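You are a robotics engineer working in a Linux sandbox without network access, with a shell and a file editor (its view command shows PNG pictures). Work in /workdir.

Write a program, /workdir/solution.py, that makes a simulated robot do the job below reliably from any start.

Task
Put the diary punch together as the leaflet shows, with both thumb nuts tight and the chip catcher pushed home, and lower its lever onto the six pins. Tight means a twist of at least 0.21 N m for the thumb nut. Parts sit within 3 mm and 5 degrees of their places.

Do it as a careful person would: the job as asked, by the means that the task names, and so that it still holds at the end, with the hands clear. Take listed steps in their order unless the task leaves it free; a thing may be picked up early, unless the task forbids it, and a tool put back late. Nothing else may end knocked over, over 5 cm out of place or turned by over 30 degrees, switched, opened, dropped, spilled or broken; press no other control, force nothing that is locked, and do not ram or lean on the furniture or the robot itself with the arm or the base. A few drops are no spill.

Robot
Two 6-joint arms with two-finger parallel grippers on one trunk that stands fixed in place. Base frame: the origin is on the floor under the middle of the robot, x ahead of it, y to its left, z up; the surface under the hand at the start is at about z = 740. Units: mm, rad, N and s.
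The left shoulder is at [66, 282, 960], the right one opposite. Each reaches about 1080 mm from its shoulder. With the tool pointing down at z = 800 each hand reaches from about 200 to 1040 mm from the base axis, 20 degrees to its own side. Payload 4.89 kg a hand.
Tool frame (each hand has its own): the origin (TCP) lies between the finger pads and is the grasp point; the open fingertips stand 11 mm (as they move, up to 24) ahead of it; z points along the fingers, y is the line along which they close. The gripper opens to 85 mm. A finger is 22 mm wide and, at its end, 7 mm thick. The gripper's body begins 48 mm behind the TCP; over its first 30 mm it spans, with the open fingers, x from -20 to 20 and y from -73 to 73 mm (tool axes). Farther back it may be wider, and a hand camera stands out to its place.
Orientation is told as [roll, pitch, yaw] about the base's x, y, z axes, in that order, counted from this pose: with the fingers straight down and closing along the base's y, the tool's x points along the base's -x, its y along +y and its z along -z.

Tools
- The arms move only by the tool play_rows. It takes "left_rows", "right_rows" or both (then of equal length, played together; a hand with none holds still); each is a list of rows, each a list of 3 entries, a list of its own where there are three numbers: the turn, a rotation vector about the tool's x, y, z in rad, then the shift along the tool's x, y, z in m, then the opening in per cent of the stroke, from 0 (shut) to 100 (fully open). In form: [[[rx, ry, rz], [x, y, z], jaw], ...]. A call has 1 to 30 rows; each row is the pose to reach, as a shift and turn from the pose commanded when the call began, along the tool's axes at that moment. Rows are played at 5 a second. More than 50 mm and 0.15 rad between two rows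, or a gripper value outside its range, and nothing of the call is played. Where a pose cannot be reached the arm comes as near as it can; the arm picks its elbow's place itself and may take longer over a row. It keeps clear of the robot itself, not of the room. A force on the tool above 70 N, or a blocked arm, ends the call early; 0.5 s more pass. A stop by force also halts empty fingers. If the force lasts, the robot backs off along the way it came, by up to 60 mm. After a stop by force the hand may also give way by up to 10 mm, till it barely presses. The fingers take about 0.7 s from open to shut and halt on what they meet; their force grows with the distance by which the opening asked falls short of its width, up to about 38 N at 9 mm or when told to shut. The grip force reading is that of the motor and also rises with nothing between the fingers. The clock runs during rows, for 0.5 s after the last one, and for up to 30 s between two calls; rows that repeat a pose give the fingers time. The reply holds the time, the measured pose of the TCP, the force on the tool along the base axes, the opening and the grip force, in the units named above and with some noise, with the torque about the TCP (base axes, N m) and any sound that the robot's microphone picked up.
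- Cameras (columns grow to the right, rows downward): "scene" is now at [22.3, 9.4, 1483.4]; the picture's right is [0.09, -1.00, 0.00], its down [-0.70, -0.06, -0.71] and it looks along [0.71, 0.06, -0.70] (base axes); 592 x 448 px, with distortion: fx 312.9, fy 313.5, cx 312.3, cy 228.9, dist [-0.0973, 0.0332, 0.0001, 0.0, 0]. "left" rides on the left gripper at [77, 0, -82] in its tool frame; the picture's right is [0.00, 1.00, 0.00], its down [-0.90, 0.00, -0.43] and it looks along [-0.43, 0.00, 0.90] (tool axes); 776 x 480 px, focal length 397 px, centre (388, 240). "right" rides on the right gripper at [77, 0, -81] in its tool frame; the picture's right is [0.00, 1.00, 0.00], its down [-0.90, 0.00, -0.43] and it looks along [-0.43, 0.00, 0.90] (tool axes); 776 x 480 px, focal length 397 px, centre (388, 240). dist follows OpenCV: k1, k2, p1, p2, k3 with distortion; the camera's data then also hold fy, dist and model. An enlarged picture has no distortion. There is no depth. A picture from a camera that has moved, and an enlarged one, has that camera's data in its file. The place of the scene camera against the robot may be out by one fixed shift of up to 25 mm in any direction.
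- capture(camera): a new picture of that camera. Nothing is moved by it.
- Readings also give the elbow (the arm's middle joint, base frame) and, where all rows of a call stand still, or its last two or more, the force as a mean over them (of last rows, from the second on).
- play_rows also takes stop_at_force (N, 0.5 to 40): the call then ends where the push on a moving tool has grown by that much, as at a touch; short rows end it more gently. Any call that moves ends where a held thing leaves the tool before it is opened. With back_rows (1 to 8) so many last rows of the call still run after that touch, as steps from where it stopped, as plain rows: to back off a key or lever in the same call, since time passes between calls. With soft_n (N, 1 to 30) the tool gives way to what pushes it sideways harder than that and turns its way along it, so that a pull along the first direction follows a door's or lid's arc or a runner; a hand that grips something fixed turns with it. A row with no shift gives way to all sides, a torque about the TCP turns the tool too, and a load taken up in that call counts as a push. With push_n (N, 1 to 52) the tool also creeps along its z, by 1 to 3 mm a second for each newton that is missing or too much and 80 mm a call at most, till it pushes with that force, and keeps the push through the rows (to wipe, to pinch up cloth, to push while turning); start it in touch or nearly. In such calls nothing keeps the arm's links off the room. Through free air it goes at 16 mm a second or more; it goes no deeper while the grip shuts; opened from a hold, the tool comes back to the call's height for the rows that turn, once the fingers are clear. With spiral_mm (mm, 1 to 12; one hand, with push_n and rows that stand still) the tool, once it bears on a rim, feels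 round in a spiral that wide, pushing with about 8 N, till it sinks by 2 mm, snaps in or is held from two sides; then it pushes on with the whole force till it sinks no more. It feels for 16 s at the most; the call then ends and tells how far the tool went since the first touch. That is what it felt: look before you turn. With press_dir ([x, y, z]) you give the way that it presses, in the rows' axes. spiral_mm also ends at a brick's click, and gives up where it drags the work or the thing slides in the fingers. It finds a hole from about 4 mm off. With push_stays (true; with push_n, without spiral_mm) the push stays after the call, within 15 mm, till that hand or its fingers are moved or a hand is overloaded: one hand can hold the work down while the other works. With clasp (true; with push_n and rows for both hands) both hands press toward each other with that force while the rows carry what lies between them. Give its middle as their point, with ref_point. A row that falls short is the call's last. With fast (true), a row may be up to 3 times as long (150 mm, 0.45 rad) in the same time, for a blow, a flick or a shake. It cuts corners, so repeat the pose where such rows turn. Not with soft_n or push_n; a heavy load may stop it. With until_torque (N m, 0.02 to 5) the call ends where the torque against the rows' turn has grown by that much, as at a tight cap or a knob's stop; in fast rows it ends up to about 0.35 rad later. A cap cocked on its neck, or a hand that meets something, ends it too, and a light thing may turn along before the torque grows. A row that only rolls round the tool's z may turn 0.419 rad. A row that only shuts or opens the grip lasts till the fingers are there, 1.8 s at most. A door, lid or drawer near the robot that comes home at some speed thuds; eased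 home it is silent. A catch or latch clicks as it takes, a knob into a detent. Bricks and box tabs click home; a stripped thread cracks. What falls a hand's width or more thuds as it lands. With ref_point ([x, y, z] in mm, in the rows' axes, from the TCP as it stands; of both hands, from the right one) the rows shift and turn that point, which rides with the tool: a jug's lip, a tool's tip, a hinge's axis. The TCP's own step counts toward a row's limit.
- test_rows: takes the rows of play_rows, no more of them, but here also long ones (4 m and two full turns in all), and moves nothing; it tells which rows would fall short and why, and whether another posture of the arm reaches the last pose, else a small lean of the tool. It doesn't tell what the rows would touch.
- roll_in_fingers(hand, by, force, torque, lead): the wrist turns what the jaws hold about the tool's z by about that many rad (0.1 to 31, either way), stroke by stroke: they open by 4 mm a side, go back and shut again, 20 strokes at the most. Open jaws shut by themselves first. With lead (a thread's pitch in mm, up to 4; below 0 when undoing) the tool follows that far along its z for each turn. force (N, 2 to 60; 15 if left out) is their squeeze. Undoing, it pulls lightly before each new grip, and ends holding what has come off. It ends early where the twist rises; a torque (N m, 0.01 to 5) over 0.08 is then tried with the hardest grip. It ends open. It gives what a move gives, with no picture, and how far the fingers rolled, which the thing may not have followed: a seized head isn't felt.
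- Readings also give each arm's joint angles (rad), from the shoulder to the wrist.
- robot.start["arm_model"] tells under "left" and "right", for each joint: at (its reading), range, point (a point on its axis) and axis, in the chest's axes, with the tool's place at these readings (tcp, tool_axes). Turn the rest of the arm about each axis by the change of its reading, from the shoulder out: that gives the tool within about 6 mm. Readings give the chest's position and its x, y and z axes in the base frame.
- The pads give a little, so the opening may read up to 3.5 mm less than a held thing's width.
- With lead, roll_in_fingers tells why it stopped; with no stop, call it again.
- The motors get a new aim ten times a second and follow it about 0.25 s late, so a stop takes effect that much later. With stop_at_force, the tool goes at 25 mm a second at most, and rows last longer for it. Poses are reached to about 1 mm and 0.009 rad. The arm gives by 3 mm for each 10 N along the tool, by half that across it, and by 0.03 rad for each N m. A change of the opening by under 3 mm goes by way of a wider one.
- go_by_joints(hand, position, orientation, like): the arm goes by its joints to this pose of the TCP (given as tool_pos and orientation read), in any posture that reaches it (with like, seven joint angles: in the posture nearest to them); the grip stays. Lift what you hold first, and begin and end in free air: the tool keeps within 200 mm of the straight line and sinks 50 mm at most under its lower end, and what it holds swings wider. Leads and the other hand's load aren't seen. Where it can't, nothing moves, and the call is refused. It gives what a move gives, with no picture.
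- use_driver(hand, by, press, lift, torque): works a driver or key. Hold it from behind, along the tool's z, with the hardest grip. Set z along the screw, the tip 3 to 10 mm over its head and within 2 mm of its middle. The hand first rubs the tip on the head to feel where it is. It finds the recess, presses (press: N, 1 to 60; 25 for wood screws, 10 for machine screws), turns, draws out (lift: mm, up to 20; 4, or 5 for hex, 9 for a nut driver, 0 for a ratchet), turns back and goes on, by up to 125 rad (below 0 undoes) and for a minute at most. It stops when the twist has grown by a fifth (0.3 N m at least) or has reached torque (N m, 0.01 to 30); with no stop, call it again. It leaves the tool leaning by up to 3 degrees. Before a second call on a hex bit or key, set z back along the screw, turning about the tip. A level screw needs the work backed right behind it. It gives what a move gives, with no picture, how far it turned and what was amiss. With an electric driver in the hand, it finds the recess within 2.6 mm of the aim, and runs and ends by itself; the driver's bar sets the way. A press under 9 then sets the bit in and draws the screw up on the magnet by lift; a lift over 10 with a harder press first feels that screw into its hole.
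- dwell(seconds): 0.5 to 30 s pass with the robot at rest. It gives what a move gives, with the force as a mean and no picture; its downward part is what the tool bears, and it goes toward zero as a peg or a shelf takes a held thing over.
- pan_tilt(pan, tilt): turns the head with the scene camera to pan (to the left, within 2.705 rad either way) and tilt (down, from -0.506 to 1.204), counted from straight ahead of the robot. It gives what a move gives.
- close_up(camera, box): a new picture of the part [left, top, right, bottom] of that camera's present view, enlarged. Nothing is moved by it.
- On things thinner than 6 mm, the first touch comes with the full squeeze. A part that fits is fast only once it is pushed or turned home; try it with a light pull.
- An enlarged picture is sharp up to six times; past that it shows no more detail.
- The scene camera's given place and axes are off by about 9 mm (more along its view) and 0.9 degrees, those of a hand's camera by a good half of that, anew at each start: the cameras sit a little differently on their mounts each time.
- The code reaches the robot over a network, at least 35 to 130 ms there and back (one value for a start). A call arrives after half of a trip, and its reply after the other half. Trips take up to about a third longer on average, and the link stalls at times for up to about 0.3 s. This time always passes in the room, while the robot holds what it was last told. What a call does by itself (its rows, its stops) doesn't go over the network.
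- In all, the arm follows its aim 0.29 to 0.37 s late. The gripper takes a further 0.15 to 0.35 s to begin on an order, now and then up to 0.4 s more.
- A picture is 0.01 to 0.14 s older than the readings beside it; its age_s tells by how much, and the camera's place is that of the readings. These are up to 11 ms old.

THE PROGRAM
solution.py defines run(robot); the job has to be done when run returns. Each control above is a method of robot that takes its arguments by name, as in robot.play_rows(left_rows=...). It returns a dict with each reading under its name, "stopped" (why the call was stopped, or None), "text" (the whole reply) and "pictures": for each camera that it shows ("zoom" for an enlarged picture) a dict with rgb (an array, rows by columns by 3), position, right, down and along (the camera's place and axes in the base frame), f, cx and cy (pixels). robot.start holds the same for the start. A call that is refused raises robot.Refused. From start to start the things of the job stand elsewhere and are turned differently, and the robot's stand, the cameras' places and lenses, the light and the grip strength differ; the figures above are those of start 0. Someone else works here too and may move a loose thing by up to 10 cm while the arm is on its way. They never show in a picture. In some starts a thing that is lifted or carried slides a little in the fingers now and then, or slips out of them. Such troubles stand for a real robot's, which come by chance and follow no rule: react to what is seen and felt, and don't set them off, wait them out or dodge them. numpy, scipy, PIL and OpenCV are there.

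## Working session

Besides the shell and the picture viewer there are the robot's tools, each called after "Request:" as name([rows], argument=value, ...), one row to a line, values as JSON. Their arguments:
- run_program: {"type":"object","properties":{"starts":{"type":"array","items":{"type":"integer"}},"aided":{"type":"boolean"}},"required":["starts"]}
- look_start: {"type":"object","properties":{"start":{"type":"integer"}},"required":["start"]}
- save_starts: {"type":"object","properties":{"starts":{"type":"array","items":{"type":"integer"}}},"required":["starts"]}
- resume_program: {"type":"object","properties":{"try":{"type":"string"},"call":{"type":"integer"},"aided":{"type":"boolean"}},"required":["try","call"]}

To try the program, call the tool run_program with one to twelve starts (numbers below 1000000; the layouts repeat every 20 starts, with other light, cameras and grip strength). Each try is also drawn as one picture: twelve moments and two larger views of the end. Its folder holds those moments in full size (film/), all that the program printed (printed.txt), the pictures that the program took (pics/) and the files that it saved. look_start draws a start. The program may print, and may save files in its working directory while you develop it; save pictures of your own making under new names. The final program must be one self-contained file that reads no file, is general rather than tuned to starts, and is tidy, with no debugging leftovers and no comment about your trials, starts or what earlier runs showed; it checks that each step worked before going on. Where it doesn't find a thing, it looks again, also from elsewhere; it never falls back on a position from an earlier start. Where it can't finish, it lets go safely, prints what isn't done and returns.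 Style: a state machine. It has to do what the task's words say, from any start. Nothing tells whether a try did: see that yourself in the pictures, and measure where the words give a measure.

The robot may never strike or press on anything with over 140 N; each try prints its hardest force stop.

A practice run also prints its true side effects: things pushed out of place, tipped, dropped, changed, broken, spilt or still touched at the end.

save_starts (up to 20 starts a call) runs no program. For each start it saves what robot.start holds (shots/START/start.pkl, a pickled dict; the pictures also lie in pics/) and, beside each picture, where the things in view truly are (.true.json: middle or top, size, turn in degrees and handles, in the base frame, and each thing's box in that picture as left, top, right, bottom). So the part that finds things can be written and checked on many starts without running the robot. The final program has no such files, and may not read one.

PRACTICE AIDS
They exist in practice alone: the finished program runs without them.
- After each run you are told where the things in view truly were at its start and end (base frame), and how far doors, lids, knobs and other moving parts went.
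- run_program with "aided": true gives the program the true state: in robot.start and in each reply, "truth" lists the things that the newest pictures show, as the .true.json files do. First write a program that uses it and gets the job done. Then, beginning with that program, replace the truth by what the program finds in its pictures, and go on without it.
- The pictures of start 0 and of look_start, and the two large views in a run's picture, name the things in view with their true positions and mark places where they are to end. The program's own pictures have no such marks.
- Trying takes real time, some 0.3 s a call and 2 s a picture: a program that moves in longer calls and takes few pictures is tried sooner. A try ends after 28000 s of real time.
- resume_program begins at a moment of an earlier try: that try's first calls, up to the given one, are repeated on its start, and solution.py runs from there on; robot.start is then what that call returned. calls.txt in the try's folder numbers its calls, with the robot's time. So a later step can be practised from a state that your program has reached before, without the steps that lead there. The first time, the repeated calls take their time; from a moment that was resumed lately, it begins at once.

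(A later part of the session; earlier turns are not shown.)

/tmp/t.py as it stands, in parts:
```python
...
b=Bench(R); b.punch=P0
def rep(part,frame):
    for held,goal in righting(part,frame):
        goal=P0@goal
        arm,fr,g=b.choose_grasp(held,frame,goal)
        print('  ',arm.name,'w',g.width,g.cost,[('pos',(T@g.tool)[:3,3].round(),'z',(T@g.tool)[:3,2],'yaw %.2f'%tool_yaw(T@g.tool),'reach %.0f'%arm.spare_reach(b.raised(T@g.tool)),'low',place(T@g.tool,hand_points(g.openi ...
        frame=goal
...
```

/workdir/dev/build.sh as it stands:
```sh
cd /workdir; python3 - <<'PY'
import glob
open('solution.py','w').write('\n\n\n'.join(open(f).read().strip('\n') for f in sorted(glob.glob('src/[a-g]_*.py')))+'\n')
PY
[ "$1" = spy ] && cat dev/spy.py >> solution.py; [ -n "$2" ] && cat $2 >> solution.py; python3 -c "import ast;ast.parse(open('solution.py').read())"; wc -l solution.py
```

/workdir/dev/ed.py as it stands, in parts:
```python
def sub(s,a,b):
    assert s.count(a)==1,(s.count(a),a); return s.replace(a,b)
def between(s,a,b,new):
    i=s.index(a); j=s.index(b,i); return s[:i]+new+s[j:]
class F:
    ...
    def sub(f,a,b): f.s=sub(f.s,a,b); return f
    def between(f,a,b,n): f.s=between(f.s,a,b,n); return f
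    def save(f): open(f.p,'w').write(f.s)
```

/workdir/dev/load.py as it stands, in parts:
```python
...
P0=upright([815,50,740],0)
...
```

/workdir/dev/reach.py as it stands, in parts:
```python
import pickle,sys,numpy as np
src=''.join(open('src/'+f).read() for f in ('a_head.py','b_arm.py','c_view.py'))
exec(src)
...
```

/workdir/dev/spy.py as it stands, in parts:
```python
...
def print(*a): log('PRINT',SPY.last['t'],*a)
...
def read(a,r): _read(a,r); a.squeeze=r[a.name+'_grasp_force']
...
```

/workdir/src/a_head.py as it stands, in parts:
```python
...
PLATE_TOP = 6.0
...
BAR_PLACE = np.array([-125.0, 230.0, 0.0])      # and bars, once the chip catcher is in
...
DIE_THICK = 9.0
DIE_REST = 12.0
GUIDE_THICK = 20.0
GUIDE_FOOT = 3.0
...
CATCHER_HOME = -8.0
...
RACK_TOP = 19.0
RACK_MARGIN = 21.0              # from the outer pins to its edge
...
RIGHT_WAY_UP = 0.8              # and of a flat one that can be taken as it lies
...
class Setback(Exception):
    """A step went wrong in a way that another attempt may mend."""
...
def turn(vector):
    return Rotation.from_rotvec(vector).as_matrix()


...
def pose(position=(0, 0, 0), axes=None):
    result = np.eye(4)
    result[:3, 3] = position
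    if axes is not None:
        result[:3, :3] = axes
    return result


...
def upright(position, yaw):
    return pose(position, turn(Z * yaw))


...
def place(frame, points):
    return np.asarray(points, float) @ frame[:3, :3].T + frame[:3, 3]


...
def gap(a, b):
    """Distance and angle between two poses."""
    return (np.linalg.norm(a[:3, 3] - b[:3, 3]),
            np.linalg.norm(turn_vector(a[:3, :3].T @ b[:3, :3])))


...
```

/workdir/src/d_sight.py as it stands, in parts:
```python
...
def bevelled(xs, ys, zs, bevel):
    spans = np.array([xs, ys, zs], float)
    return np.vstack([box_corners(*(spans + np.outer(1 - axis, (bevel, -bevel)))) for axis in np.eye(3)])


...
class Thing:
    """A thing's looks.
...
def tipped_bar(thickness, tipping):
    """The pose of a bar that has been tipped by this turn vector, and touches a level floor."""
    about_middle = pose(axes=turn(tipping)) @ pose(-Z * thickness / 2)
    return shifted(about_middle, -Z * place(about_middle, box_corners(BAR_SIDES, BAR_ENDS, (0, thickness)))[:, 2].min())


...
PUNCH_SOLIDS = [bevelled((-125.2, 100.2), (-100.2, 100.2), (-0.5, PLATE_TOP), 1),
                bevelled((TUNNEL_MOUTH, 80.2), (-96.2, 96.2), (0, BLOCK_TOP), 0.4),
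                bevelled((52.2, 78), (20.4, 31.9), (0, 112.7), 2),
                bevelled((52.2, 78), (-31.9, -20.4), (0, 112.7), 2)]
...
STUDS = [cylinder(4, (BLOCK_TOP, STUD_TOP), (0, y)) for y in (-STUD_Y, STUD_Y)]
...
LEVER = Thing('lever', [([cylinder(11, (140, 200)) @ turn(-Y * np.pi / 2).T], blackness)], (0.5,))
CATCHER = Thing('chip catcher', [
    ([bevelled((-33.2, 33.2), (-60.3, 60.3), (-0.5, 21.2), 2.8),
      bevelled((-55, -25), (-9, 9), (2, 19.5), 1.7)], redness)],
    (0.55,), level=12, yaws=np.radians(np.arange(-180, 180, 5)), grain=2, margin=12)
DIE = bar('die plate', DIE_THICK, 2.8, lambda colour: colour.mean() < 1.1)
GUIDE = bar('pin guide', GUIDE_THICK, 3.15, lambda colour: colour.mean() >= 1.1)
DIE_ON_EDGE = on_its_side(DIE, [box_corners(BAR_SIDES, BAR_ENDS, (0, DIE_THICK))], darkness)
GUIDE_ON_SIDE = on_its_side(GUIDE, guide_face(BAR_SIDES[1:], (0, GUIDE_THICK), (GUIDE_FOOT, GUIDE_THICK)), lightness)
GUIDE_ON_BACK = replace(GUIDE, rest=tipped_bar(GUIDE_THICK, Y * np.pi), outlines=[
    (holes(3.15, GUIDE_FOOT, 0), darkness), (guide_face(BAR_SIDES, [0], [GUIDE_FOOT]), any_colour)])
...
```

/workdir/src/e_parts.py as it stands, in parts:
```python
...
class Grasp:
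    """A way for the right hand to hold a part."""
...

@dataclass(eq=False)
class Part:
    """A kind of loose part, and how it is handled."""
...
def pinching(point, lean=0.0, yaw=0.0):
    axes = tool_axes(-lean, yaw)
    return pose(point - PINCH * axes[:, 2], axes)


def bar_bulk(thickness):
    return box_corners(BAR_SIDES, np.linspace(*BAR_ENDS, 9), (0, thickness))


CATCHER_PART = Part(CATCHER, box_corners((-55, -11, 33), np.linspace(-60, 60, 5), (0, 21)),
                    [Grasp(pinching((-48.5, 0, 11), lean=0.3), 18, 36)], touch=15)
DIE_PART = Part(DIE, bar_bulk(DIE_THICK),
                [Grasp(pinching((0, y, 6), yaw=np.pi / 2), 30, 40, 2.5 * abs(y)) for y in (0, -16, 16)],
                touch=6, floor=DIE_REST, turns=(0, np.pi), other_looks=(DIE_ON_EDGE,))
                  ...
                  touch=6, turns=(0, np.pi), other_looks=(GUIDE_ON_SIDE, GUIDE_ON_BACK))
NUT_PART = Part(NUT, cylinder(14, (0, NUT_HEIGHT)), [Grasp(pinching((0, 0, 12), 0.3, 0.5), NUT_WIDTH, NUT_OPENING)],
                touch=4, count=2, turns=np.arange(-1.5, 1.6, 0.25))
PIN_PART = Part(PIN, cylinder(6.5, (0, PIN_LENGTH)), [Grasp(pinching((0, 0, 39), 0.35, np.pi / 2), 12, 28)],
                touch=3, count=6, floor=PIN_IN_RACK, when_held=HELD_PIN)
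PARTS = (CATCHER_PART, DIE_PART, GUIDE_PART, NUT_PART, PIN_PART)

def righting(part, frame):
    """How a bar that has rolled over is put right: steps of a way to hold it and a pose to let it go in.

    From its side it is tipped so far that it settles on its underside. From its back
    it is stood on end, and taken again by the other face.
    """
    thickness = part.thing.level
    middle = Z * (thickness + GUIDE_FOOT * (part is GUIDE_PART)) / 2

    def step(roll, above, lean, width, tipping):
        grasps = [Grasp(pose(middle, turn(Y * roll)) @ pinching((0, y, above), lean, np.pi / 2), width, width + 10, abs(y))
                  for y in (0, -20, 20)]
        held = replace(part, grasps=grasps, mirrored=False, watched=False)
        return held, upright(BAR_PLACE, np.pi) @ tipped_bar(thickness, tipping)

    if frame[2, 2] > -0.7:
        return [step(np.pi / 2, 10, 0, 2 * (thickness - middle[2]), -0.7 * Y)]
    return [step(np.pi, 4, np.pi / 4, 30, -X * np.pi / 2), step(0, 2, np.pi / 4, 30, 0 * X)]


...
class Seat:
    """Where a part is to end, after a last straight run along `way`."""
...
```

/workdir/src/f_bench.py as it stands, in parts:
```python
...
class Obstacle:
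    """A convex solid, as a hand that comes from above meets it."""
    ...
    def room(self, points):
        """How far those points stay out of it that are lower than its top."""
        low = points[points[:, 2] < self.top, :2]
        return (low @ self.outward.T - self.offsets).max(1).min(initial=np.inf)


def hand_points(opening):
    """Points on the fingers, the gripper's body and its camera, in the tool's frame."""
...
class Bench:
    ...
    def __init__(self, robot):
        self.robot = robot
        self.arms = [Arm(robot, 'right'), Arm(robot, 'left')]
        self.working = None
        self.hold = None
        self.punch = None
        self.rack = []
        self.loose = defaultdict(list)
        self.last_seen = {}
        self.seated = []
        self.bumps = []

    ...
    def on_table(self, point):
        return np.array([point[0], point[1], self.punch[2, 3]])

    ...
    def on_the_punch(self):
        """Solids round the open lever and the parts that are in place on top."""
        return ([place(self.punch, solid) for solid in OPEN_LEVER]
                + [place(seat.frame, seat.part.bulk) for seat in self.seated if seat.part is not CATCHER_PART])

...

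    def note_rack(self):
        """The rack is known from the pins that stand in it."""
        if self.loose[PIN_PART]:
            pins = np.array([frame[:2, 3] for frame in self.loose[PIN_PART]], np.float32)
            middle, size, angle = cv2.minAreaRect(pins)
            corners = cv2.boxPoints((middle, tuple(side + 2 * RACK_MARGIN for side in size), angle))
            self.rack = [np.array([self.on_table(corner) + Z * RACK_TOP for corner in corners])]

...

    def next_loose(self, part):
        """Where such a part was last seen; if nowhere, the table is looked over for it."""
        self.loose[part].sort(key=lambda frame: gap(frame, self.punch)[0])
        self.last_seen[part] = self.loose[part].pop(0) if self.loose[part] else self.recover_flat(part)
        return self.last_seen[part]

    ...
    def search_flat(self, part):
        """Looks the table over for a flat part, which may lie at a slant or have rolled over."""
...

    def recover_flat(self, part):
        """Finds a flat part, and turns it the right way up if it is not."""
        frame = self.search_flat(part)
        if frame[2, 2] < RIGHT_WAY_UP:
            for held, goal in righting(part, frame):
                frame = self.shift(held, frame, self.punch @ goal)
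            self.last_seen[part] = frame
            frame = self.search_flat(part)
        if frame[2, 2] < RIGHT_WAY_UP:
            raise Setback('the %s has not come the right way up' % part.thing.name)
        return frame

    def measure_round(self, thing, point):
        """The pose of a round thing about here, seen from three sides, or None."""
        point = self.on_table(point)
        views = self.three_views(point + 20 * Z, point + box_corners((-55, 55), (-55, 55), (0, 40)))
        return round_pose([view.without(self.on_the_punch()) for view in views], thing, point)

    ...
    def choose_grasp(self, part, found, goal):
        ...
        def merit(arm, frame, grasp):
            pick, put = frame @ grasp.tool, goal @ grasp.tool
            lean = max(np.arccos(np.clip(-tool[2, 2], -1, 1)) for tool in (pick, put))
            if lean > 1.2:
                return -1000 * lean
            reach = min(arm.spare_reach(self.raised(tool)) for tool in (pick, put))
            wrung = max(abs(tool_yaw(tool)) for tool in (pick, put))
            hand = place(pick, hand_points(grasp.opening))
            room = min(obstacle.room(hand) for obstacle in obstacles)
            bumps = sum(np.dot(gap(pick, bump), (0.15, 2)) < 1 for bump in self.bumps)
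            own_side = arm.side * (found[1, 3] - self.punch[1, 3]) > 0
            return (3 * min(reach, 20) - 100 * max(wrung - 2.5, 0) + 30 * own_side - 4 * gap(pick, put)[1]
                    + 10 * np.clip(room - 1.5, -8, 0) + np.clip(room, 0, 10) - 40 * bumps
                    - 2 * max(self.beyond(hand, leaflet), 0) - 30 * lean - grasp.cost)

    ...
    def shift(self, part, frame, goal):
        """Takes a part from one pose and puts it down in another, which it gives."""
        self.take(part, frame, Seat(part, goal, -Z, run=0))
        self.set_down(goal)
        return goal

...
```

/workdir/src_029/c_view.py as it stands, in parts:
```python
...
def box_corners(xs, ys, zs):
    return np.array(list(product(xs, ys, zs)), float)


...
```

```bash
cd /workdir; cat src/g_job.py
```

```text
# --------------------------------------------------------------------------
# The job
# --------------------------------------------------------------------------

class State(Enum):
    FIND_PUNCH = 'find the punch'
    CATCHER = 'push the chip catcher home'
    DIE = 'lay the die plate on'
    GUIDE = 'lay the pin guide on'
    STRAY_NUT = 'pick up a stray thumb nut'
    SET_NUT = 'set the thumb nuts on the studs'
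    TIGHTEN_NUT = 'tighten the thumb nuts'
    STRAY_PIN = 'pick up a stray pin'
    PINS = 'put the pins in'
    INSPECT = 'look the punch over'
    LEVER = 'lower the lever'
    DONE = 'done'


class Job:
    """The state machine. A state's method does one step, checks it and names the next state."""

    def __init__(self, robot):
        self.robot = robot
        self.bench = Bench(robot)
        self.state = State.FIND_PUNCH
        self.steps = {
            State.FIND_PUNCH: self.find_punch,
            State.CATCHER: lambda: self.fit(self.catcher, State.DIE),
            State.DIE: lambda: self.fit(self.die, State.GUIDE),
            State.GUIDE: lambda: self.fit(self.guide, State.SET_NUT),
            State.STRAY_NUT: lambda: self.pick_up_stray(STRAY_NUT, State.SET_NUT),
            State.SET_NUT: self.set_nut_on,
            State.TIGHTEN_NUT: self.tighten_nut,
            State.STRAY_PIN: lambda: self.pick_up_stray(STRAY_PIN, State.PINS),
            State.PINS: self.put_pin_in,
            State.INSPECT: self.inspect,
            State.LEVER: self.lower_lever,
        }
        self.setbacks_in_a_row = 0
        self.built = False

    def run(self):
        setbacks = 0
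        while (self.state is not State.DONE and self.setbacks_in_a_row < SETBACKS_A_STEP
               and setbacks < SETBACKS_IN_ALL):
            try:
                self.state = self.steps[self.state]()
                self.setbacks_in_a_row = 0
            except (Setback, self.robot.Refused) as setback:
                print('Setback in "%s": %s.' % (self.state.value, setback))
                self.setbacks_in_a_row += 1
                setbacks += 1
                self.bench.free_the_hand()
                if self.state is State.TIGHTEN_NUT:
                    self.state = State.SET_NUT
        self.leave()

    def leave(self):
        if self.bench.working:
            with suppress(Setback, self.robot.Refused):
                self.bench.park(self.bench.working)
        states = list(State)
        left = [state.value for state in states[states.index(self.state):-1]
                if state not in (State.STRAY_NUT, State.STRAY_PIN)]
        print('Not done: %s.' % '; '.join(left) if left else 'The punch is together and its lever is down.')

    def find_punch(self):
        bench = self.bench
        for arm in bench.arms:
            bench.park(arm)
        if self.setbacks_in_a_row:
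            self.robot.pan_tilt(pan=(0.0, 0.4, -0.4)[self.setbacks_in_a_row % 3], tilt=0.75)
        view = View(self.robot.capture(camera='scene')['pictures']['scene'])
        guesses = spot(view, PUNCH, np.array([750, 0, TABLE_Z]), 480, 1)
        if not guesses:
            raise Setback('the head does not see the punch')
        bench.punch = guesses[0]
        for arm in bench.arms:
            bench.calibrate(arm)
            view, middle = bench.overview(place(bench.punch, (-35, arm.side * 230, 0)), 0)
            for part in PARTS:
                bench.note_loose(part, view.without(bench.on_the_punch()), middle)
        bench.note_rack()
        self.lay_out_seats(bench.punch)
        return State.CATCHER

    def lay_out_seats(self, punch):
        def from_above(part, y, z, rim):
            return Seat(part, punch @ pose((0, y, z)), -Z, run=rim - z)

        self.catcher = Seat(CATCHER_PART, punch @ pose((CATCHER_HOME, 0, PLATE_TOP)), punch[:3, 0], run=80,
                            slack=2, walls=[place(punch, wall) for wall in TUNNEL_WALLS])
        self.die = from_above(DIE_PART, 0, BLOCK_TOP, STUD_TOP)
        self.guide = from_above(GUIDE_PART, 0, BLOCK_TOP + DIE_THICK, STUD_TOP)
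        self.nuts = [from_above(NUT_PART, y, GUIDE_TOP, STUD_TOP) for y in (-STUD_Y, STUD_Y)]
        self.pins = [from_above(PIN_PART, y, PIN_SEAT, GUIDE_TOP) for y in PIN_HOLES_Y[::-1]]
        self.nuts_to_do = [replace(seat, slack=seat.run + 3) for seat in self.nuts]
        self.pins_to_do = list(self.pins)

    def fit(self, seat, then):
        self.bench.fit(seat, seat.part)
        return State.INSPECT if self.built and then is State.DIE else then

    def fit_round(self, seat, stray):
        """Fits a round part. Tells whether one was known to be at hand."""
        bench = self.bench
        part = stray.laid if bench.loose[stray.laid] else stray.standing
        if not bench.loose[part] and bench.seen_at(seat) is None:
            return False
        bench.fit(seat, part)
        return True

    def pick_up_stray(self, stray, then):
        """Finds a round part that is not where it was, and makes it ready to be taken."""
        bench, thing = self.bench, stray.fallen.thing
        frame = bench.search_stray(stray)
        if frame[2, 2] > UPRIGHT:
            bench.loose[stray.standing].append(frame)
            return then
        for goal in stray.stages(frame, bench.punch):
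            bench.last_seen[stray.standing] = bench.shift(stray.fallen, frame, goal)
            frame = bench.measure_round(thing, place(goal, Z * thing.level))
            if not lies_near(frame, goal):
                raise Setback('the %s has not stayed where it was laid' % thing.name)
        bench.loose[stray.laid].append(frame)
        return then

    def set_nut_on(self):
        return State.TIGHTEN_NUT if self.fit_round(self.nuts_to_do[0], STRAY_NUT) else State.STRAY_NUT

    def tighten_nut(self):
        bench, seat = self.bench, replace(self.nuts_to_do[0], slack=3)
        arm = bench.nearer_arm(seat.frame[:3, 3])

        def over_nut(yaw, height=30.5):
            return pose(place(seat.frame, Z * height), tool_axes(0, yaw - 0.4 * arm.side))

        arm.opening = NUT_OPENING
        bench.travel(arm, over_nut(1.5, 60))
        if arm.feel(-29.5 * Z, 4):
            raise Setback('the fingers met something on the way to the stud')
        self.run_nut_down(arm, over_nut)
        twist = self.twist_nut(arm, over_nut)
        arm.grip(NUT_OPENING)
        arm.move(over_nut(0), swing=0.4)
        bench.let_go(NUT_OPENING)
        if twist < TIGHT_ENOUGH:
            raise Setback('the thumb nut took only %.2f N m' % twist)
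        if not seat.holds(bench.examine([seat], from_here=True)[seat]):
            raise Setback('the thumb nut is not down on the pin guide')
        self.nuts_to_do.pop(0)
        return State.SET_NUT if self.nuts_to_do else State.PINS

    @staticmethod
    def run_nut_down(arm, over_nut):
        """Turns the nut with a light grip, half a turn a stroke, till it is snug."""
        end = over_nut(-1.5, 29.6)
        for _ in range(20):
            arm.move(over_nut(1.5), swing=0.4, rest=3)
            arm.grip(NUT_WIDTH - 2.5)
            stopped = arm.play(arm.rows_to([end], 10, 0.4) + [end], until_torque=SNUG)
            arm.grip(NUT_OPENING)
            if stopped:
                arm.take_aim_from_reading()
                if 'torque' in stopped:
                    return
        raise Setback('the thumb nut does not come down')

    @staticmethod
    def twist_nut(arm, over_nut):
        """Turns on in small steps with the hardest grip. Gives the highest twist that was felt."""
        arm.move(over_nut(0.8), swing=0.4, rest=3)
        arm.grip(0)
        twist = 0.0
        for yaw in np.arange(0.7, -1.5, -0.1):
            arm.move(over_nut(yaw), swing=0.04, rest=0)
            twist = max(twist, arm.moment[2])
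            if twist >= (TIGHTEN_TO if yaw > -0.75 else TIGHT_ENOUGH):
                break
        return twist

    def put_pin_in(self):
        if not self.pins_to_do:
            return State.INSPECT
        if not self.fit_round(self.pins_to_do[0], STRAY_PIN):
            return State.STRAY_PIN
        self.pins_to_do.pop(0)
        return State.PINS

    def inspect(self):
        """Before the lever comes down: is all still in its place?"""
        self.built = True
        frames = self.bench.examine([self.catcher] + self.nuts + self.pins)
        amiss = [seat for seat, frame in frames.items() if not seat.holds(frame)]
        if not amiss:
            return State.LEVER
        self.nuts_to_do = [replace(seat, slack=seat.run + 3, tried=True) for seat in self.nuts if seat in amiss]
        self.pins_to_do = [seat for seat in self.pins if seat in amiss]
        self.state = (State.CATCHER if self.catcher in amiss else
                      State.SET_NUT if self.nuts_to_do else State.PINS)
        raise Setback('the %s is no longer seen in its place' % amiss[0].part.thing.name)

    def lever_angle(self, arm, expected):
        """The lever's angle, if its handle is seen near the expected one, or None."""
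        hinge = self.bench.punch @ pose(HINGE)
        guess = hinge @ pose(axes=turn(Y * expected))
        handle = place(guess, -X * 0.7 * HANDLE_RADIUS)
        for pitch, yaw in ((-0.8, 0), (-0.8, -0.4)) if expected else ((-0.2, 0), (-0.4, -0.8)):
            view = self.bench.look_at(arm, handle, 330, pitch, yaw)
            seen = best_sighting([view], LEVER, [guess], (0.5, 0.5, 0.5, 0, 0.05, 0), 8)
            if seen is not None:
                return change_of(inverse(hinge) @ seen)[4]
        return None

    def lower_lever(self):
        bench = self.bench
        arm = bench.nearer_arm(bench.punch[:3, 3])
        angle = self.lever_angle(arm, LEVER_OPEN)
        if angle is not None:
            self.swing_lever(arm, angle)
        angle = self.lever_angle(arm, 0.0)
        if angle is None or abs(angle) > np.radians(3):
            raise Setback('the lever is not seen resting on the pins')
        return State.DONE

    def swing_lever(self, arm, angle):
        """Leads the handle down between loosely closed fingers, till the pins bear it."""
        bench = self.bench
        along = unit((0.45, -0.75 * arm.side, -0.48))

        def at_handle(angle):
            outward = turn(Y * angle) @ -X
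            across = unit(along * (outward @ along) - outward)
            axes = np.array([across, np.cross(along, across), along]).T
            return bench.punch @ pose(HINGE + HANDLE_RADIUS * outward - 2 * along, axes)

        def lead(start, end, force):
            return arm.play([at_handle(angle) for angle in np.linspace(start, end, 25)[1:]], stop_at_force=force)

        beside = at_handle(angle) @ pose(-70 * Z)
        arm.opening = 60
        arm.move(pose(place(bench.punch, (-15, 120 * arm.side, 310)), beside[:3, :3]), beside)
        if arm.feel(70 * beside[:3, 2], 5):
            raise Setback('the fingers met something on the way to the handle')
        arm.grip(26)
        nearly_down = np.radians(5)
        halfway = (angle + nearly_down) / 2
        if lead(angle, halfway, 15) or lead(halfway, nearly_down, 15):
            raise Setback('the lever meets something on its way down')
        lead(nearly_down, np.radians(-4), 3)
        bench.let_go(50)


def run(robot):
    Job(robot).run()
```

```bash
cd /workdir; sed -n 95,115p src/f_bench.py; cat dev/x_flat.py; cat dev/flat.sh; cat dev/sum.sh; cat /tmp/t.py; cat dev/ed.py
```

```text
    def nearer_arm(self, point):
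        return max(self.arms, key=lambda arm: arm.spare_reach(pose(point, tool_axes())))

    # Looking

    def look_at(self, arm, point, distance, pitch, yaw, around=None):
        """A picture of a point; from farther back where the reach is short or the lever in the way."""
        for lean in np.arange(0, 0.9, 0.04):
            axes = turn(-Y * lean) @ tool_axes(pitch, yaw * arm.side)
            tool = pose(point - axes @ (CAMERA_AT + distance * (1 + lean) * CLEAR_SIGHT), axes)
            reach = min(arm.spare_reach(tool), arm.spare_reach(self.raised(tool)))
            if reach > 20 and self.beyond(tool[:3, 3], LEVER_FOOT) < -HAND_RADIUS:
                arm.opening = STROKE
                self.travel(arm, tool)
                return arm.look(around)
        raise Setback('the %s hand cannot reach a place to look from' % arm.name)

    def calibrate(self, arm):
        """Measures the punch, and with it how this hand's camera sits on its mount."""
        views = []
        for viewpoint in CALIBRATION_VIEWS:

DROPS={'chip catcher':1,'die plate':4,'pin guide':5}
SETBACKS_IN_ALL=40; SETBACKS_A_STEP=5
_move=Arm.move
def move(a,*targets,**k):
    b=SPY.job.bench; h=b.hold; names=[f.name for f in traceback.extract_stack()[-4:]]
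    if h and k.get('step')==25 and 'put_in' in names and DROPS.get(h.part.thing.name):
        DROPS[h.part.thing.name]-=1
        rng=np.random.default_rng(int(abs(a.mount[0,3])*1000)+SPY.n)
        poses=a.rows_to(targets,25,0.13)[:28]; n=int(rng.integers(min(2,len(poses)),len(poses)+1)); poses=(poses+[poses[-1]]*6)[:n+5][:30]
        back=inverse(a.aim); rows=[]
        for i,t in enumerate(poses):
            s=back@t; rows.append([turn_vector(s[:3,:3]).tolist(),(s[:3,3]/1000).tolist(),0.0 if i<n-2 else float(100*(h.grasp.width+8)/85)])
        a.read(SPY.play_rows(**{a.name+'_rows':rows})); a.take_aim_from_reading(); b.hold=None; a.opening=h.grasp.width+8
        log('PRINT',SPY.last['t'],'DROP',h.part.thing.name,poses[n-1][:3,3])
        SPY.job.setbacks_in_a_row=0; raise Setback('dropped on purpose')
    return _move(a,*targets,**k)
Arm.move=move
Job.set_nut_on=lambda j:State.DONE
def _truth(n): return [(t['centre'],t['yaw'],t.get('tilt')) for t in SPY.truth if t['name']==n]
_sf=Bench.search_flat
def search_flat(b,p):
    try: F=_sf(b,p)
    except Setback: log('PRINT',SPY.last['t'],'FLAT none',[[(t['centre'],t['yaw'],t.get('tilt')) for t in m['truth'] if t['name']==p.thing.name] for m in META[-9:-7]]); raise
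    log('PRINT',SPY.last['t'],'FLAT',place(F,(p.bulk.min(0)+p.bulk.max(0))/2),'%.0f %.1f'%(np.degrees(heading(F))-90,np.degrees(np.arccos(np.clip(F[2,2],-1,1)))),_truth(p.thing.name)); return F
Bench.search_flat=search_flat
for d in "$@"; do echo "== $d"; grep -E "PRINT|CRASH|Error|stop:" $d/log.txt | grep -v "on purpose" | sed -E 's/Setback in "[^"]*": //; s/^ *PRINT //; s/ +/ /g; s/\.0\b//g; s/([0-9])\.[0-9]*/\1/g; s/stopped in row//; s/chip catcher/cat/; s/die plate/die/; s/pin guide/guide/; s/[][(),]//g' | awk '{k=$0; sub(/^[^ ]+ /,"",k); if (!(k in s)) print; s[k]=1}' | cut -c1-75 | tr '\n' '|'; echo; done
for d in "$@"; do echo "== $d"; grep -E -A1 "measure_round \[" $d/log.txt | grep choose > /tmp/_g; grep -E "PRINT|CRASH|Error|SLIP|stop:|measure_round \[|^calls" $d/log.txt | cat - /tmp/_g | sed -E 's/^ *(PRINT|stop:) ([0-9.]+)/\2 \1/; s/^ +//; s/.*SLIP.*-> ([0-9.]+) (.*)/\1 SLIP \2/' | sort -n | grep -v "left the tool" | sed -E 's/\[\(\[.*//; s/Setback in "[^"]*": //; s/measure_round \[[^]]*\]/meas/; s/array//; s/ +/ /g; s/choose_grasp/grasp/; s/stopped in row//; s/; the commanded.*//' | cut -c1-110; done
exec(open('/workdir/dev/load.py').read())
class R: start=pickle.load(open(glob.glob('/workdir/shots/*/start.pkl')[0],'rb'))
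b=Bench(R); b.punch=P0
def rep(part,frame):
    for held,goal in righting(part,frame):
        goal=P0@goal
        arm,fr,g=b.choose_grasp(held,frame,goal)
        print('  ',arm.name,'w',g.width,g.cost,[('pos',(T@g.tool)[:3,3].round(),'z',(T@g.tool)[:3,2],'yaw %.2f'%tool_yaw(T@g.tool),'reach %.0f'%arm.spare_reach(b.raised(T@g.tool)),'low',place(T@g.tool,hand_points(g.opening))[:,2].min().round(1)) for T in (fr,goal)])
        frame=goal
for yaw in (0.4,np.pi):
    for part,look in ((DIE_PART,DIE_ON_EDGE),(GUIDE_PART,GUIDE_ON_SIDE),(GUIDE_PART,GUIDE_ON_BACK)):
        print(yaw,look.name); rep(part,upright((720,60,746),yaw)@look.rest)
def sub(s,a,b):
    assert s.count(a)==1,(s.count(a),a); return s.replace(a,b)
def between(s,a,b,new):
    i=s.index(a); j=s.index(b,i); return s[:i]+new+s[j:]
class F:
    def __init__(f,p): f.p='/workdir/src/'+p; f.s=open(f.p).read()
    def sub(f,a,b): f.s=sub(f.s,a,b); return f
    def between(f,a,b,n): f.s=between(f.s,a,b,n); return f
    def save(f): open(f.p,'w').write(f.s)
```

```bash
cd /workdir; sh dev/build.sh spy; cat dev/spy.py; ls runs data | head -150
```

```text
1794 solution.py


# ---- development logging
import pickle, builtins, traceback, time
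np.set_printoptions(suppress=True,precision=1,linewidth=200)
META=[]; LOG=open('log.txt','w')
def log(*a): builtins.print(*a,file=LOG,flush=True)
def print(*a): log('PRINT',SPY.last['t'],*a)
class Spy:
    def __init__(s,r): s.r=r; s.start=r.start; s.Refused=r.Refused; s.last=r.start; s.n=0; s.job=None; s.truth=[]
    def __getattr__(s,n):
        f=getattr(s.r,n)
        def g(**k):
            s.n+=1
            r=f(**k); before=s.last
            if 't' in r: s.last=r
            if 'left the tool' in (r.get('stopped') or ''):
                h=[x for x in('left','right') if x+'_rows' in k][0]; log('   SLIP',[f.name for f in traceback.extract_stack()[-6:-2]],before['t'],before[h+'_tool_pos'],before[h+'_width'],'->',r['t'],r[h+'_tool_pos'],r[h+'_width'],len(k[h+'_rows']))
            st=r.get('stopped')
            if st and 'changed by' not in st and 'torque grew' not in st: log('   stop:',r['t'],st[:110])
            if st and 'torque grew' in st: log('     tq',r['t'],st[:260])
            ex=[l for l in r['text'].split('\n') if 'sound' in l or 'heard' in l or 'thud' in l or 'click' in l or 'crack' in l]
            if ex: log('   sound:',s.last['t'],ex)
            if n in('capture','close_up'):
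                p=list(r['pictures'].values())[0]; s.truth=r.get('truth',[])
                tag=s.job.state.name+' '+'/'.join(f.name for f in traceback.extract_stack()[:-1] if f.name in('calibrate','overview','measure_round','search_flat','sight_again','follow_slide','examine','lever_angle'))
                arm=[a for a in s.job.bench.arms if a.name==k['camera']]
                META.append(dict(tag=tag,cam=k['camera'],mount=arm[0].mount.copy() if arm else None,pic={a:b for a,b in p.items() if a!='rgb'},truth=s.truth,read={a:b for a,b in s.last.items() if a not in('pictures','text','truth','arm_model')}))
                log(' pic',len(META)-1,'call',s.n,'t',s.last['t'],tag,k['camera'])
            return r
        return g
TRUE={'chip catcher':'chip catcher','die plate':'die plate','pin guide':'pin guide','thumb nut':'thumb nut','pin':'punch pin'}
def error(thing,F):
    best=None
    for t in SPY.truth:
        if t['name']==TRUE.get(thing.name):
            c=np.array([*t['centre'][:2],t['foot_top_z'][0]])
            if 'catch' in t['name']: c=c+11*turn(Z*np.radians(t['yaw']+90))[:,0]
            if best is None or np.linalg.norm(F[:3,3]-c)<np.linalg.norm(best[0]): best=(F[:3,3]-c,t.get('tilt'))
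    return '' if best is None else 'err %s tilt %s'%best
def best_sighting(views,thing,guesses,spread,reach,pivot=None):
    ss=[measure(views,thing,g,spread,reach,pivot) for g in guesses]
    b=max(filter(None,ss),key=lambda s:sum(s.support),default=None); s=b or max(ss,key=lambda s:sum(s.support))
    if b or 'overview' not in META[-1]['tag']:
        log('    see' if b else '    NOT',thing.name,len(ss),s.frame[:3,3],'d',s.frame[:3,3]-guesses[0][:3,3],'%.1f'%np.degrees(gap(s.frame,guesses[0])[1]),'sup',[round(float(x),2) for x in s.support],error(thing,s.frame))
    return b.frame if b else None
def wrap(cls,name,after):
    f=getattr(cls,name); static=isinstance(cls.__dict__[name],staticmethod)
    def g(*a,**k):
        r=f(*a,**k); log('  ',SPY.last['t'],name,*after(r,*a,**k)); return r
    setattr(cls,name,staticmethod(g) if static else g)
wrap(Bench,'calibrate',lambda r,b,a:(a.name,b.punch[:3,3],np.degrees(heading(b.punch))))
wrap(Bench,'choose_grasp',lambda r,b,p,f,g:(r[0].name,'yaw %.2f %.2f'%(tool_yaw(r[1]@r[2].tool),tool_yaw(g@r[2].tool)),'lean %.2f'%np.arccos(min(1,-(r[1]@r[2].tool)[2,2])),'w',r[2].width,'cost %.1f'%r[2].cost,'reach %.0f %.0f'%(r[0].spare_reach(b.raised(r[1]@r[2].tool)),r[0].spare_reach(b.raised(g@r[2].tool)))))
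wrap(Bench,'measure_round',lambda r,b,th,p:(p,None if r is None else (place(r,Z*(23.5 if th.name=='pin' else 9)),r[:3,2].round(2).tolist()),[(t['centre'],t['tilt']) for t in SPY.truth if t['name']==TRUE[th.name] and t['centre'][2]<805]))
wrap(Bench,'take',lambda r,b,p,f,s:(p.thing.name,'w',b.hold.arm.width,b.hold.arm.squeeze))
wrap(Bench,'push_home',lambda r,b,s:(r,b.hold.frame[:3,3]-s.frame[:3,3],b.hold.arm.force))
wrap(Arm,'search_hole',lambda r,a,*k:('SPIRAL',a.tool[:3,3]))
wrap(Job,'twist_nut',lambda r,a,o:(r,a.squeeze))
wrap(Job,'lever_angle',lambda r,j,a,e:(r if r is None else np.degrees(r),))
_read=Arm.read
def read(a,r): _read(a,r); a.squeeze=r[a.name+'_grasp_force']
Arm.read=read
_play=Arm.play
def play(a,poses,**o):
    r=_play(a,poses,**o)
    if 'until_torque' in o: log('     stroke',a.width,a.squeeze,a.force,a.moment[2],bool(r))
    return r
Arm.play=play
def run(robot):
    global SPY
    SPY=Spy(robot); t0=time.process_time()
    try:
        SPY.job=Job(SPY); SPY.job.run()
    except Exception: log('CRASH',traceback.format_exc()); builtins.print('CRASH')
    finally: pickle.dump(META,open('meta.pkl','wb')); log('calls',SPY.n,'cpu',time.process_time()-t0)
data:
015_start2
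015_start3
015_start4
015_start5
018_start10
018_start11
018_start12
018_start13
018_start14
018_start15
018_start6
018_start7
018_start8
018_start9
020_start16
020_start17
021_start23
021_start26
022_start0
022_start1
022_start2
022_start3
022_start4
022_start5
023_start0
023_start1
023_start2
024_start10
024_start6
024_start7
024_start8
024_start9
025_start0
025_start1
025_start6
025_start9
026_start0
026_start12
026_start15
026_start6
026_start9
027_start32
027_start33
027_start34
027_start35
027_start36
027_start37
027_start38
027_start39
027_start40
027_start41
027_start42
027_start43
028_start1
028_start14
028_start19
028_start6
029_start44
029_start45
029_start46
029_start47
029_start48
029_start49
029_start50
029_start51
029_start52
029_start53
029_start54
029_start55
030_start0
030_start1
030_start11
030_start12
030_start2
030_start3
030_start4
030_start5
031_start0
031_start1
031_start11
031_start12
031_start2
031_start3
031_start4
031_start5

runs:
002_start0
003_start0
004_start0
005_start0
006_start0
007_start0
008_start0
009_start0
010_start0
011_start0
012_start0
013_start0
014_start1
015_start2
015_start3
015_start4
015_start5
016_start5
017_start5
018_start10
018_start11
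018_start12
018_start13
018_start14
018_start15
018_start6
018_start7
018_start8
018_start9
019_start13
020_start16
020_start17
021_start20
021_start21
021_start22
021_start23
021_start24
021_start25
021_start26
021_start27
021_start28
021_start29
021_start30
021_start31
022_start0
022_start1
022_start2
022_start3
022_start4
022_start5
023_start0
023_start1
023_start2
024_start10
024_start6
024_start7
024_start8
024_start9
025_start0
025_start1
025_start6
025_start9
```

```bash
cd /workdir; for s in 0 1 2 7; do python3 - <<PY
import json,glob
f=sorted(glob.glob('shots/$s/**/*scene*.true.json',recursive=True))
d=json.load(open(f[0]))
d=d if isinstance(d,list) else d.get('things',d)
print([(t['name'],t.get('centre'),t.get('size'),t.get('yaw')) for t in d if 'pin' != t['name'][-3:] and 'nut' not in t['name']])
PY
done
```

```text
[('chip catcher', [644.0, 289.0, 750.0], [120.0, 88.0, 20.0], -89.0), ('die plate', [890.0, 290.0, 756.0], [184.0, 30.0, 9.0], -90.0), ('pin guide', [807.0, 318.0, 750.0], [184.0, 30.0, 20.0], -93.0)]
[('chip catcher', [699.0, 257.0, 750.0], [120.0, 88.0, 20.0], -73.0), ('die plate', [890.0, 290.0, 756.0], [184.0, 30.0, 9.0], -90.0), ('pin guide', [810.0, 327.0, 750.0], [184.0, 30.0, 20.0], -85.0), ('diary punch lever', [940.0, 50.0, 927.0], None, None)]
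[('chip catcher', [705.0, 292.0, 750.0], [120.0, 88.0, 20.0], -61.0), ('die plate', [890.0, 290.0, 756.0], [184.0, 30.0, 9.0], -90.0), ('pin guide', [817.0, 294.0, 750.0], [184.0, 30.0, 20.0], -87.0), ('diary punch lever', [940.0, 50.0, 927.0], None, None)]
[('chip catcher', [685.0, 265.0, 750.0], [120.0, 88.0, 20.0], -97.0), ('die plate', [889.0, 293.0, 756.0], [184.0, 30.0, 9.0], -89.0), ('pin guide', [805.0, 272.0, 750.0], [184.0, 30.0, 20.0], -71.0)]
```

```bash
cd /workdir; cat > /tmp/e.py <<'EOF'
exec(open('/workdir/dev/ed.py').read())
F('a_head.py').sub("DIE_REST = 12.0\n","DIE_REST = 12.0                 # the height of the block that it is kept on\n").save()
F('d_sight.py').sub('''CATCHER = Thing('chip catcher', [
    ([bevelled((-33.2, 33.2), (-60.3, 60.3), (-0.5, 21.2), 2.8),
      bevelled((-55, -25), (-9, 9), (2, 19.5), 1.7)], redness)],
    (0.55,), level=12, yaws=np.radians(np.arange(-180, 180, 5)), grain=2, margin=12)
''','''CATCHER_SOLIDS = [bevelled((-33.2, 33.2), (-60.3, 60.3), (-0.5, 21.2), 2.8),
                  bevelled((-55, -25), (-9, 9), (2, 19.5), 1.7)]
CATCHER = Thing('chip catcher', [(CATCHER_SOLIDS, redness)], (0.55,),
                level=12, yaws=np.radians(np.arange(-180, 180, 5)), grain=2, margin=12)
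UNDER_DIE = box_corners((-23, 23), (-60, 60), (-DIE_REST, 0))
''').save()
F('e_parts.py').between("DIE_PART = Part(","NUT_PART = ",'''DIE_PART = Part(DIE, bar_bulk(DIE_THICK), [Grasp(pinching((0, 0, 6), yaw=np.pi / 2), 30, 40)],
                touch=6, floor=DIE_REST, turns=(0, np.pi), other_looks=(DIE_ON_EDGE,))
GUIDE_PART = Part(GUIDE, bar_bulk(GUIDE_THICK), [Grasp(pinching((0, 0, 10), yaw=np.pi / 2), 30, 40)],
                  touch=6, turns=(0, np.pi), other_looks=(GUIDE_ON_SIDE, GUIDE_ON_BACK))
''').between("def righting(","@dataclass(eq=False)\nclass Stray",'''def laying_out(part, frame):
    """How a bar gets from where it fell to lie free: steps of a way to hold it and a pose to let it go in.

    From its side it is tipped so far that it settles on its underside. From its back
    it is stood on end, and taken again by the other face.
    """
    thickness = part.thing.level
    middle = Z * (thickness + GUIDE_FOOT * (part is GUIDE_PART)) / 2
    half = thickness - middle[2]

    def step(roll, above, lean, width, tipping):
        grasps = [Grasp(pose(middle, turn(Y * roll)) @ pinching((x, y, above), lean, np.pi / 2),
                        width, width + 10, 4 * abs(x) + abs(y) / 2)
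                  for x, y in product((0, -3, 3), (0, -20, 20, -40, 40))]
        held = replace(part, grasps=grasps, mirrored=False, watched=False)
        return held, upright(BAR_PLACE, np.pi) @ tipped_bar(thickness, tipping)

    if frame[2, 2] > RIGHT_WAY_UP:
        return [step(0, half - 3, 0, 30, 0 * X)]
    if frame[2, 2] > -0.7:
        return [step(np.pi / 2, 10, 0, 2 * half, -0.7 * Y)]
    return [step(np.pi, 4, np.pi / 4, 30, -X * np.pi / 2), step(0, 2, np.pi / 4, 30, 0 * X)]


''').save()
F('f_bench.py').sub("self.rack = []\n","self.stands = []\n").between("    def note_rack(","    def next_loose",'''    def note_stands(self):
        """The die plate's block and the pins' rack are known from what is on them."""
        self.stands = [place(frame, UNDER_DIE) for frame in self.loose[DIE_PART]]
        if self.loose[PIN_PART]:
            pins = np.array([frame[:2, 3] for frame in self.loose[PIN_PART]], np.float32)
            middle, size, angle = cv2.minAreaRect(pins)
            corners = cv2.boxPoints((middle, tuple(side + 2 * RACK_MARGIN for side in size), angle))
            self.stands.append(np.array([self.on_table(corner) + Z * RACK_TOP for corner in corners]))

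    def obstacles(self):
        """All that is known to stand on the table, and the table itself."""
        table = box_corners((-900, 900), (-900, 900), [0])
        solids = [place(self.punch, solid) for solid in PUNCH_SOLIDS + STUDS + [table]]
        solids += [place(frame, part.bulk) for part in PARTS for frame in self.loose[part]]
        solids += [place(seat.frame, solid) for seat in self.seated if seat.part is CATCHER_PART
                   for solid in CATCHER_SOLIDS]
        return [Obstacle(solid) for solid in solids + self.on_the_punch() + self.stands]

    def bumps_near(self, tool):
        """How often the fingers have met something on their way to about this pose."""
        return sum(np.dot(gap(tool, bump), (0.15, 2)) < 1 for bump in self.bumps)

    def lies_free(self, part, frame):
        """Whether a flat part can be taken as it lies, in the way that it is put in."""
        grasp = part.grasps[0]
        tools = [frame @ upright((0, 0, 0), yaw) @ grasp.tool for yaw in part.turns]
        hand = place(tools[0], hand_points(grasp.opening))
        return (frame[2, 2] > RIGHT_WAY_UP and not any(map(self.bumps_near, tools))
                and min(obstacle.room(hand) for obstacle in self.obstacles()) > 1.5)

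''').between("    def recover_flat(","    def measure_round",'''    def recover_flat(self, part):
        """Finds a flat part. A bar that has rolled over or is hemmed in is laid on the free table first."""
        frame = self.search_flat(part)
        if part is not CATCHER_PART and not self.lies_free(part, frame):
            for held, goal in laying_out(part, frame):
                frame = self.shift(held, frame, self.punch @ goal)
            self.last_seen[part] = frame
            frame = self.search_flat(part)
        if frame[2, 2] < RIGHT_WAY_UP:
            raise Setback('the %s has not come the right way up' % part.thing.name)
        return frame

''').sub("            bumps = sum(np.dot(gap(pick, bump), (0.15, 2)) < 1 for bump in self.bumps)\n","").sub("- 40 * bumps","- 40 * self.bumps_near(pick)").save()
F('g_job.py').sub("note_rack","note_stands").save()
EOF
python3 /tmp/e.py; sh dev/build.sh spy; sed -i 's/righting/laying_out/' /tmp/t.py; cat >> /tmp/t.py <<'EOF'
b.seated=[Seat(CATCHER_PART,P0@pose((CATCHER_HOME,0,PLATE_TOP)),X,80)]
for x in (720,730,736,740,743,746):
  for part in (GUIDE_PART,DIE_PART):
    fr=upright((x,55,746),0.02); print(x,part.thing.name,b.lies_free(part,fr))
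    if not b.lies_free(part,fr): rep(part,fr)
EOF
python3 /tmp/t.py | cut -c1-230
```

```text
1810 solution.py
0.4 die plate
   left w 9.0 0.0 [('pos', array([720.,  60., 790.]), 'z', array([ 0.,  0., -1.]), 'yaw 1.97', 'reach 149', 'low', np.float64(765.7)), ('pos', array([668., 280., 772.]), 'z', array([ 0.76, -0.  , -0.64]), 'yaw -1.57', 'reach 456',
0.4 pin guide
   left w 17.0 0.0 [('pos', array([719.,  59., 790.]), 'z', array([ 0.,  0., -1.]), 'yaw 1.97', 'reach 150', 'low', np.float64(766.1)), ('pos', array([669., 280., 777.]), 'z', array([ 0.76, -0.  , -0.64]), 'yaw -1.57', 'reach 455'
0.4 pin guide
   left w 30 0.0 [('pos', array([715.,  72., 772.]), 'z', array([ 0.28, -0.65, -0.71]), 'yaw -1.17', 'reach 298', 'low', np.float64(748.3)), ('pos', array([690., 296., 845.]), 'z', array([ 0.  , -0.71, -0.71]), 'yaw 1.57', 'reach 
   left w 30 0.0 [('pos', array([690., 263., 845.]), 'z', array([-0.  ,  0.71, -0.71]), 'yaw -1.57', 'reach 198', 'low', np.float64(821.8)), ('pos', array([690., 293., 767.]), 'z', array([-0.  , -0.71, -0.71]), 'yaw -1.57', 'reach
3.141592653589793 die plate
   left w 9.0 0.0 [('pos', array([720.,  60., 790.]), 'z', array([ 0.,  0., -1.]), 'yaw -1.57', 'reach 149', 'low', np.float64(765.7)), ('pos', array([668., 280., 772.]), 'z', array([ 0.76, -0.  , -0.64]), 'yaw -1.57', 'reach 456'
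3.141592653589793 pin guide
   left w 17.0 0.0 [('pos', array([722.,  60., 790.]), 'z', array([ 0.,  0., -1.]), 'yaw -1.57', 'reach 148', 'low', np.float64(766.1)), ('pos', array([669., 280., 777.]), 'z', array([ 0.76, -0.  , -0.64]), 'yaw -1.57', 'reach 455
3.141592653589793 pin guide
   left w 30 0.0 [('pos', array([720.,  47., 772.]), 'z', array([ 0.  ,  0.71, -0.71]), 'yaw 1.57', 'reach 43', 'low', np.float64(748.3)), ('pos', array([690., 296., 845.]), 'z', array([ 0.  , -0.71, -0.71]), 'yaw 1.57', 'reach 27
   left w 30 0.0 [('pos', array([690., 263., 845.]), 'z', array([-0.  ,  0.71, -0.71]), 'yaw -1.57', 'reach 198', 'low', np.float64(821.8)), ('pos', array([690., 293., 767.]), 'z', array([-0.  , -0.71, -0.71]), 'yaw -1.57', 'reach
720 pin guide True
720 die plate True
730 pin guide False
   left w 30 10.0 [('pos', array([730.,  75., 782.]), 'z', array([ 0.,  0., -1.]), 'yaw -1.55', 'reach 148', 'low', np.float64(759.5)), ('pos', array([690., 300., 776.]), 'z', array([ 0.,  0., -1.]), 'yaw -1.57', 'reach 256', 'low
730 die plate False
   left w 30 10.0 [('pos', array([730.,  75., 771.]), 'z', array([ 0.,  0., -1.]), 'yaw -1.55', 'reach 148', 'low', np.float64(748.5)), ('pos', array([690., 300., 765.]), 'z', array([ 0.,  0., -1.]), 'yaw -1.57', 'reach 256', 'low
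736 pin guide False
   left w 30 10.0 [('pos', array([736.,  75., 782.]), 'z', array([ 0.,  0., -1.]), 'yaw -1.55', 'reach 143', 'low', np.float64(759.5)), ('pos', array([690., 300., 776.]), 'z', array([ 0.,  0., -1.]), 'yaw -1.57', 'reach 256', 'low
736 die plate False
   left w 30 10.0 [('pos', array([736.,  75., 771.]), 'z', array([ 0.,  0., -1.]), 'yaw -1.55', 'reach 143', 'low', np.float64(748.5)), ('pos', array([690., 300., 765.]), 'z', array([ 0.,  0., -1.]), 'yaw -1.57', 'reach 256', 'low
740 pin guide False
   left w 30 10.0 [('pos', array([740.,  75., 782.]), 'z', array([ 0.,  0., -1.]), 'yaw -1.55', 'reach 139', 'low', np.float64(759.5)), ('pos', array([690., 300., 776.]), 'z', array([ 0.,  0., -1.]), 'yaw -1.57', 'reach 256', 'low
740 die plate False
   left w 30 22.0 [('pos', array([737.,  75., 771.]), 'z', array([ 0.,  0., -1.]), 'yaw -1.55', 'reach 142', 'low', np.float64(748.5)), ('pos', array([687., 300., 765.]), 'z', array([ 0.,  0., -1.]), 'yaw -1.57', 'reach 259', 'low
743 pin guide False
   left w 30 22.0 [('pos', array([740.,  75., 782.]), 'z', array([ 0.,  0., -1.]), 'yaw -1.55', 'reach 139', 'low', np.float64(759.5)), ('pos', array([687., 300., 776.]), 'z', array([ 0.,  0., -1.]), 'yaw -1.57', 'reach 259', 'low
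743 die plate False
   left w 30 22.0 [('pos', array([740.,  75., 771.]), 'z', array([ 0.,  0., -1.]), 'yaw -1.55', 'reach 139', 'low', np.float64(748.5)), ('pos', array([687., 300., 765.]), 'z', array([ 0.,  0., -1.]), 'yaw -1.57', 'reach 259', 'low
746 pin guide False
   left w 30 22.0 [('pos', array([743.,  75., 782.]), 'z', array([ 0.,  0., -1.]), 'yaw -1.55', 'reach 137', 'low', np.float64(759.5)), ('pos', array([687., 300., 776.]), 'z', array([ 0.,  0., -1.]), 'yaw -1.57', 'reach 259', 'low
746 die plate False
   left w 30 12.0 [('pos', array([743.,  55., 771.]), 'z', array([ 0.,  0., -1.]), 'yaw -1.55', 'reach 127', 'low', np.float64(748.5)), ('pos', array([687., 280., 765.]), 'z', array([ 0.,  0., -1.]), 'yaw -1.57', 'reach 255', 'low
```

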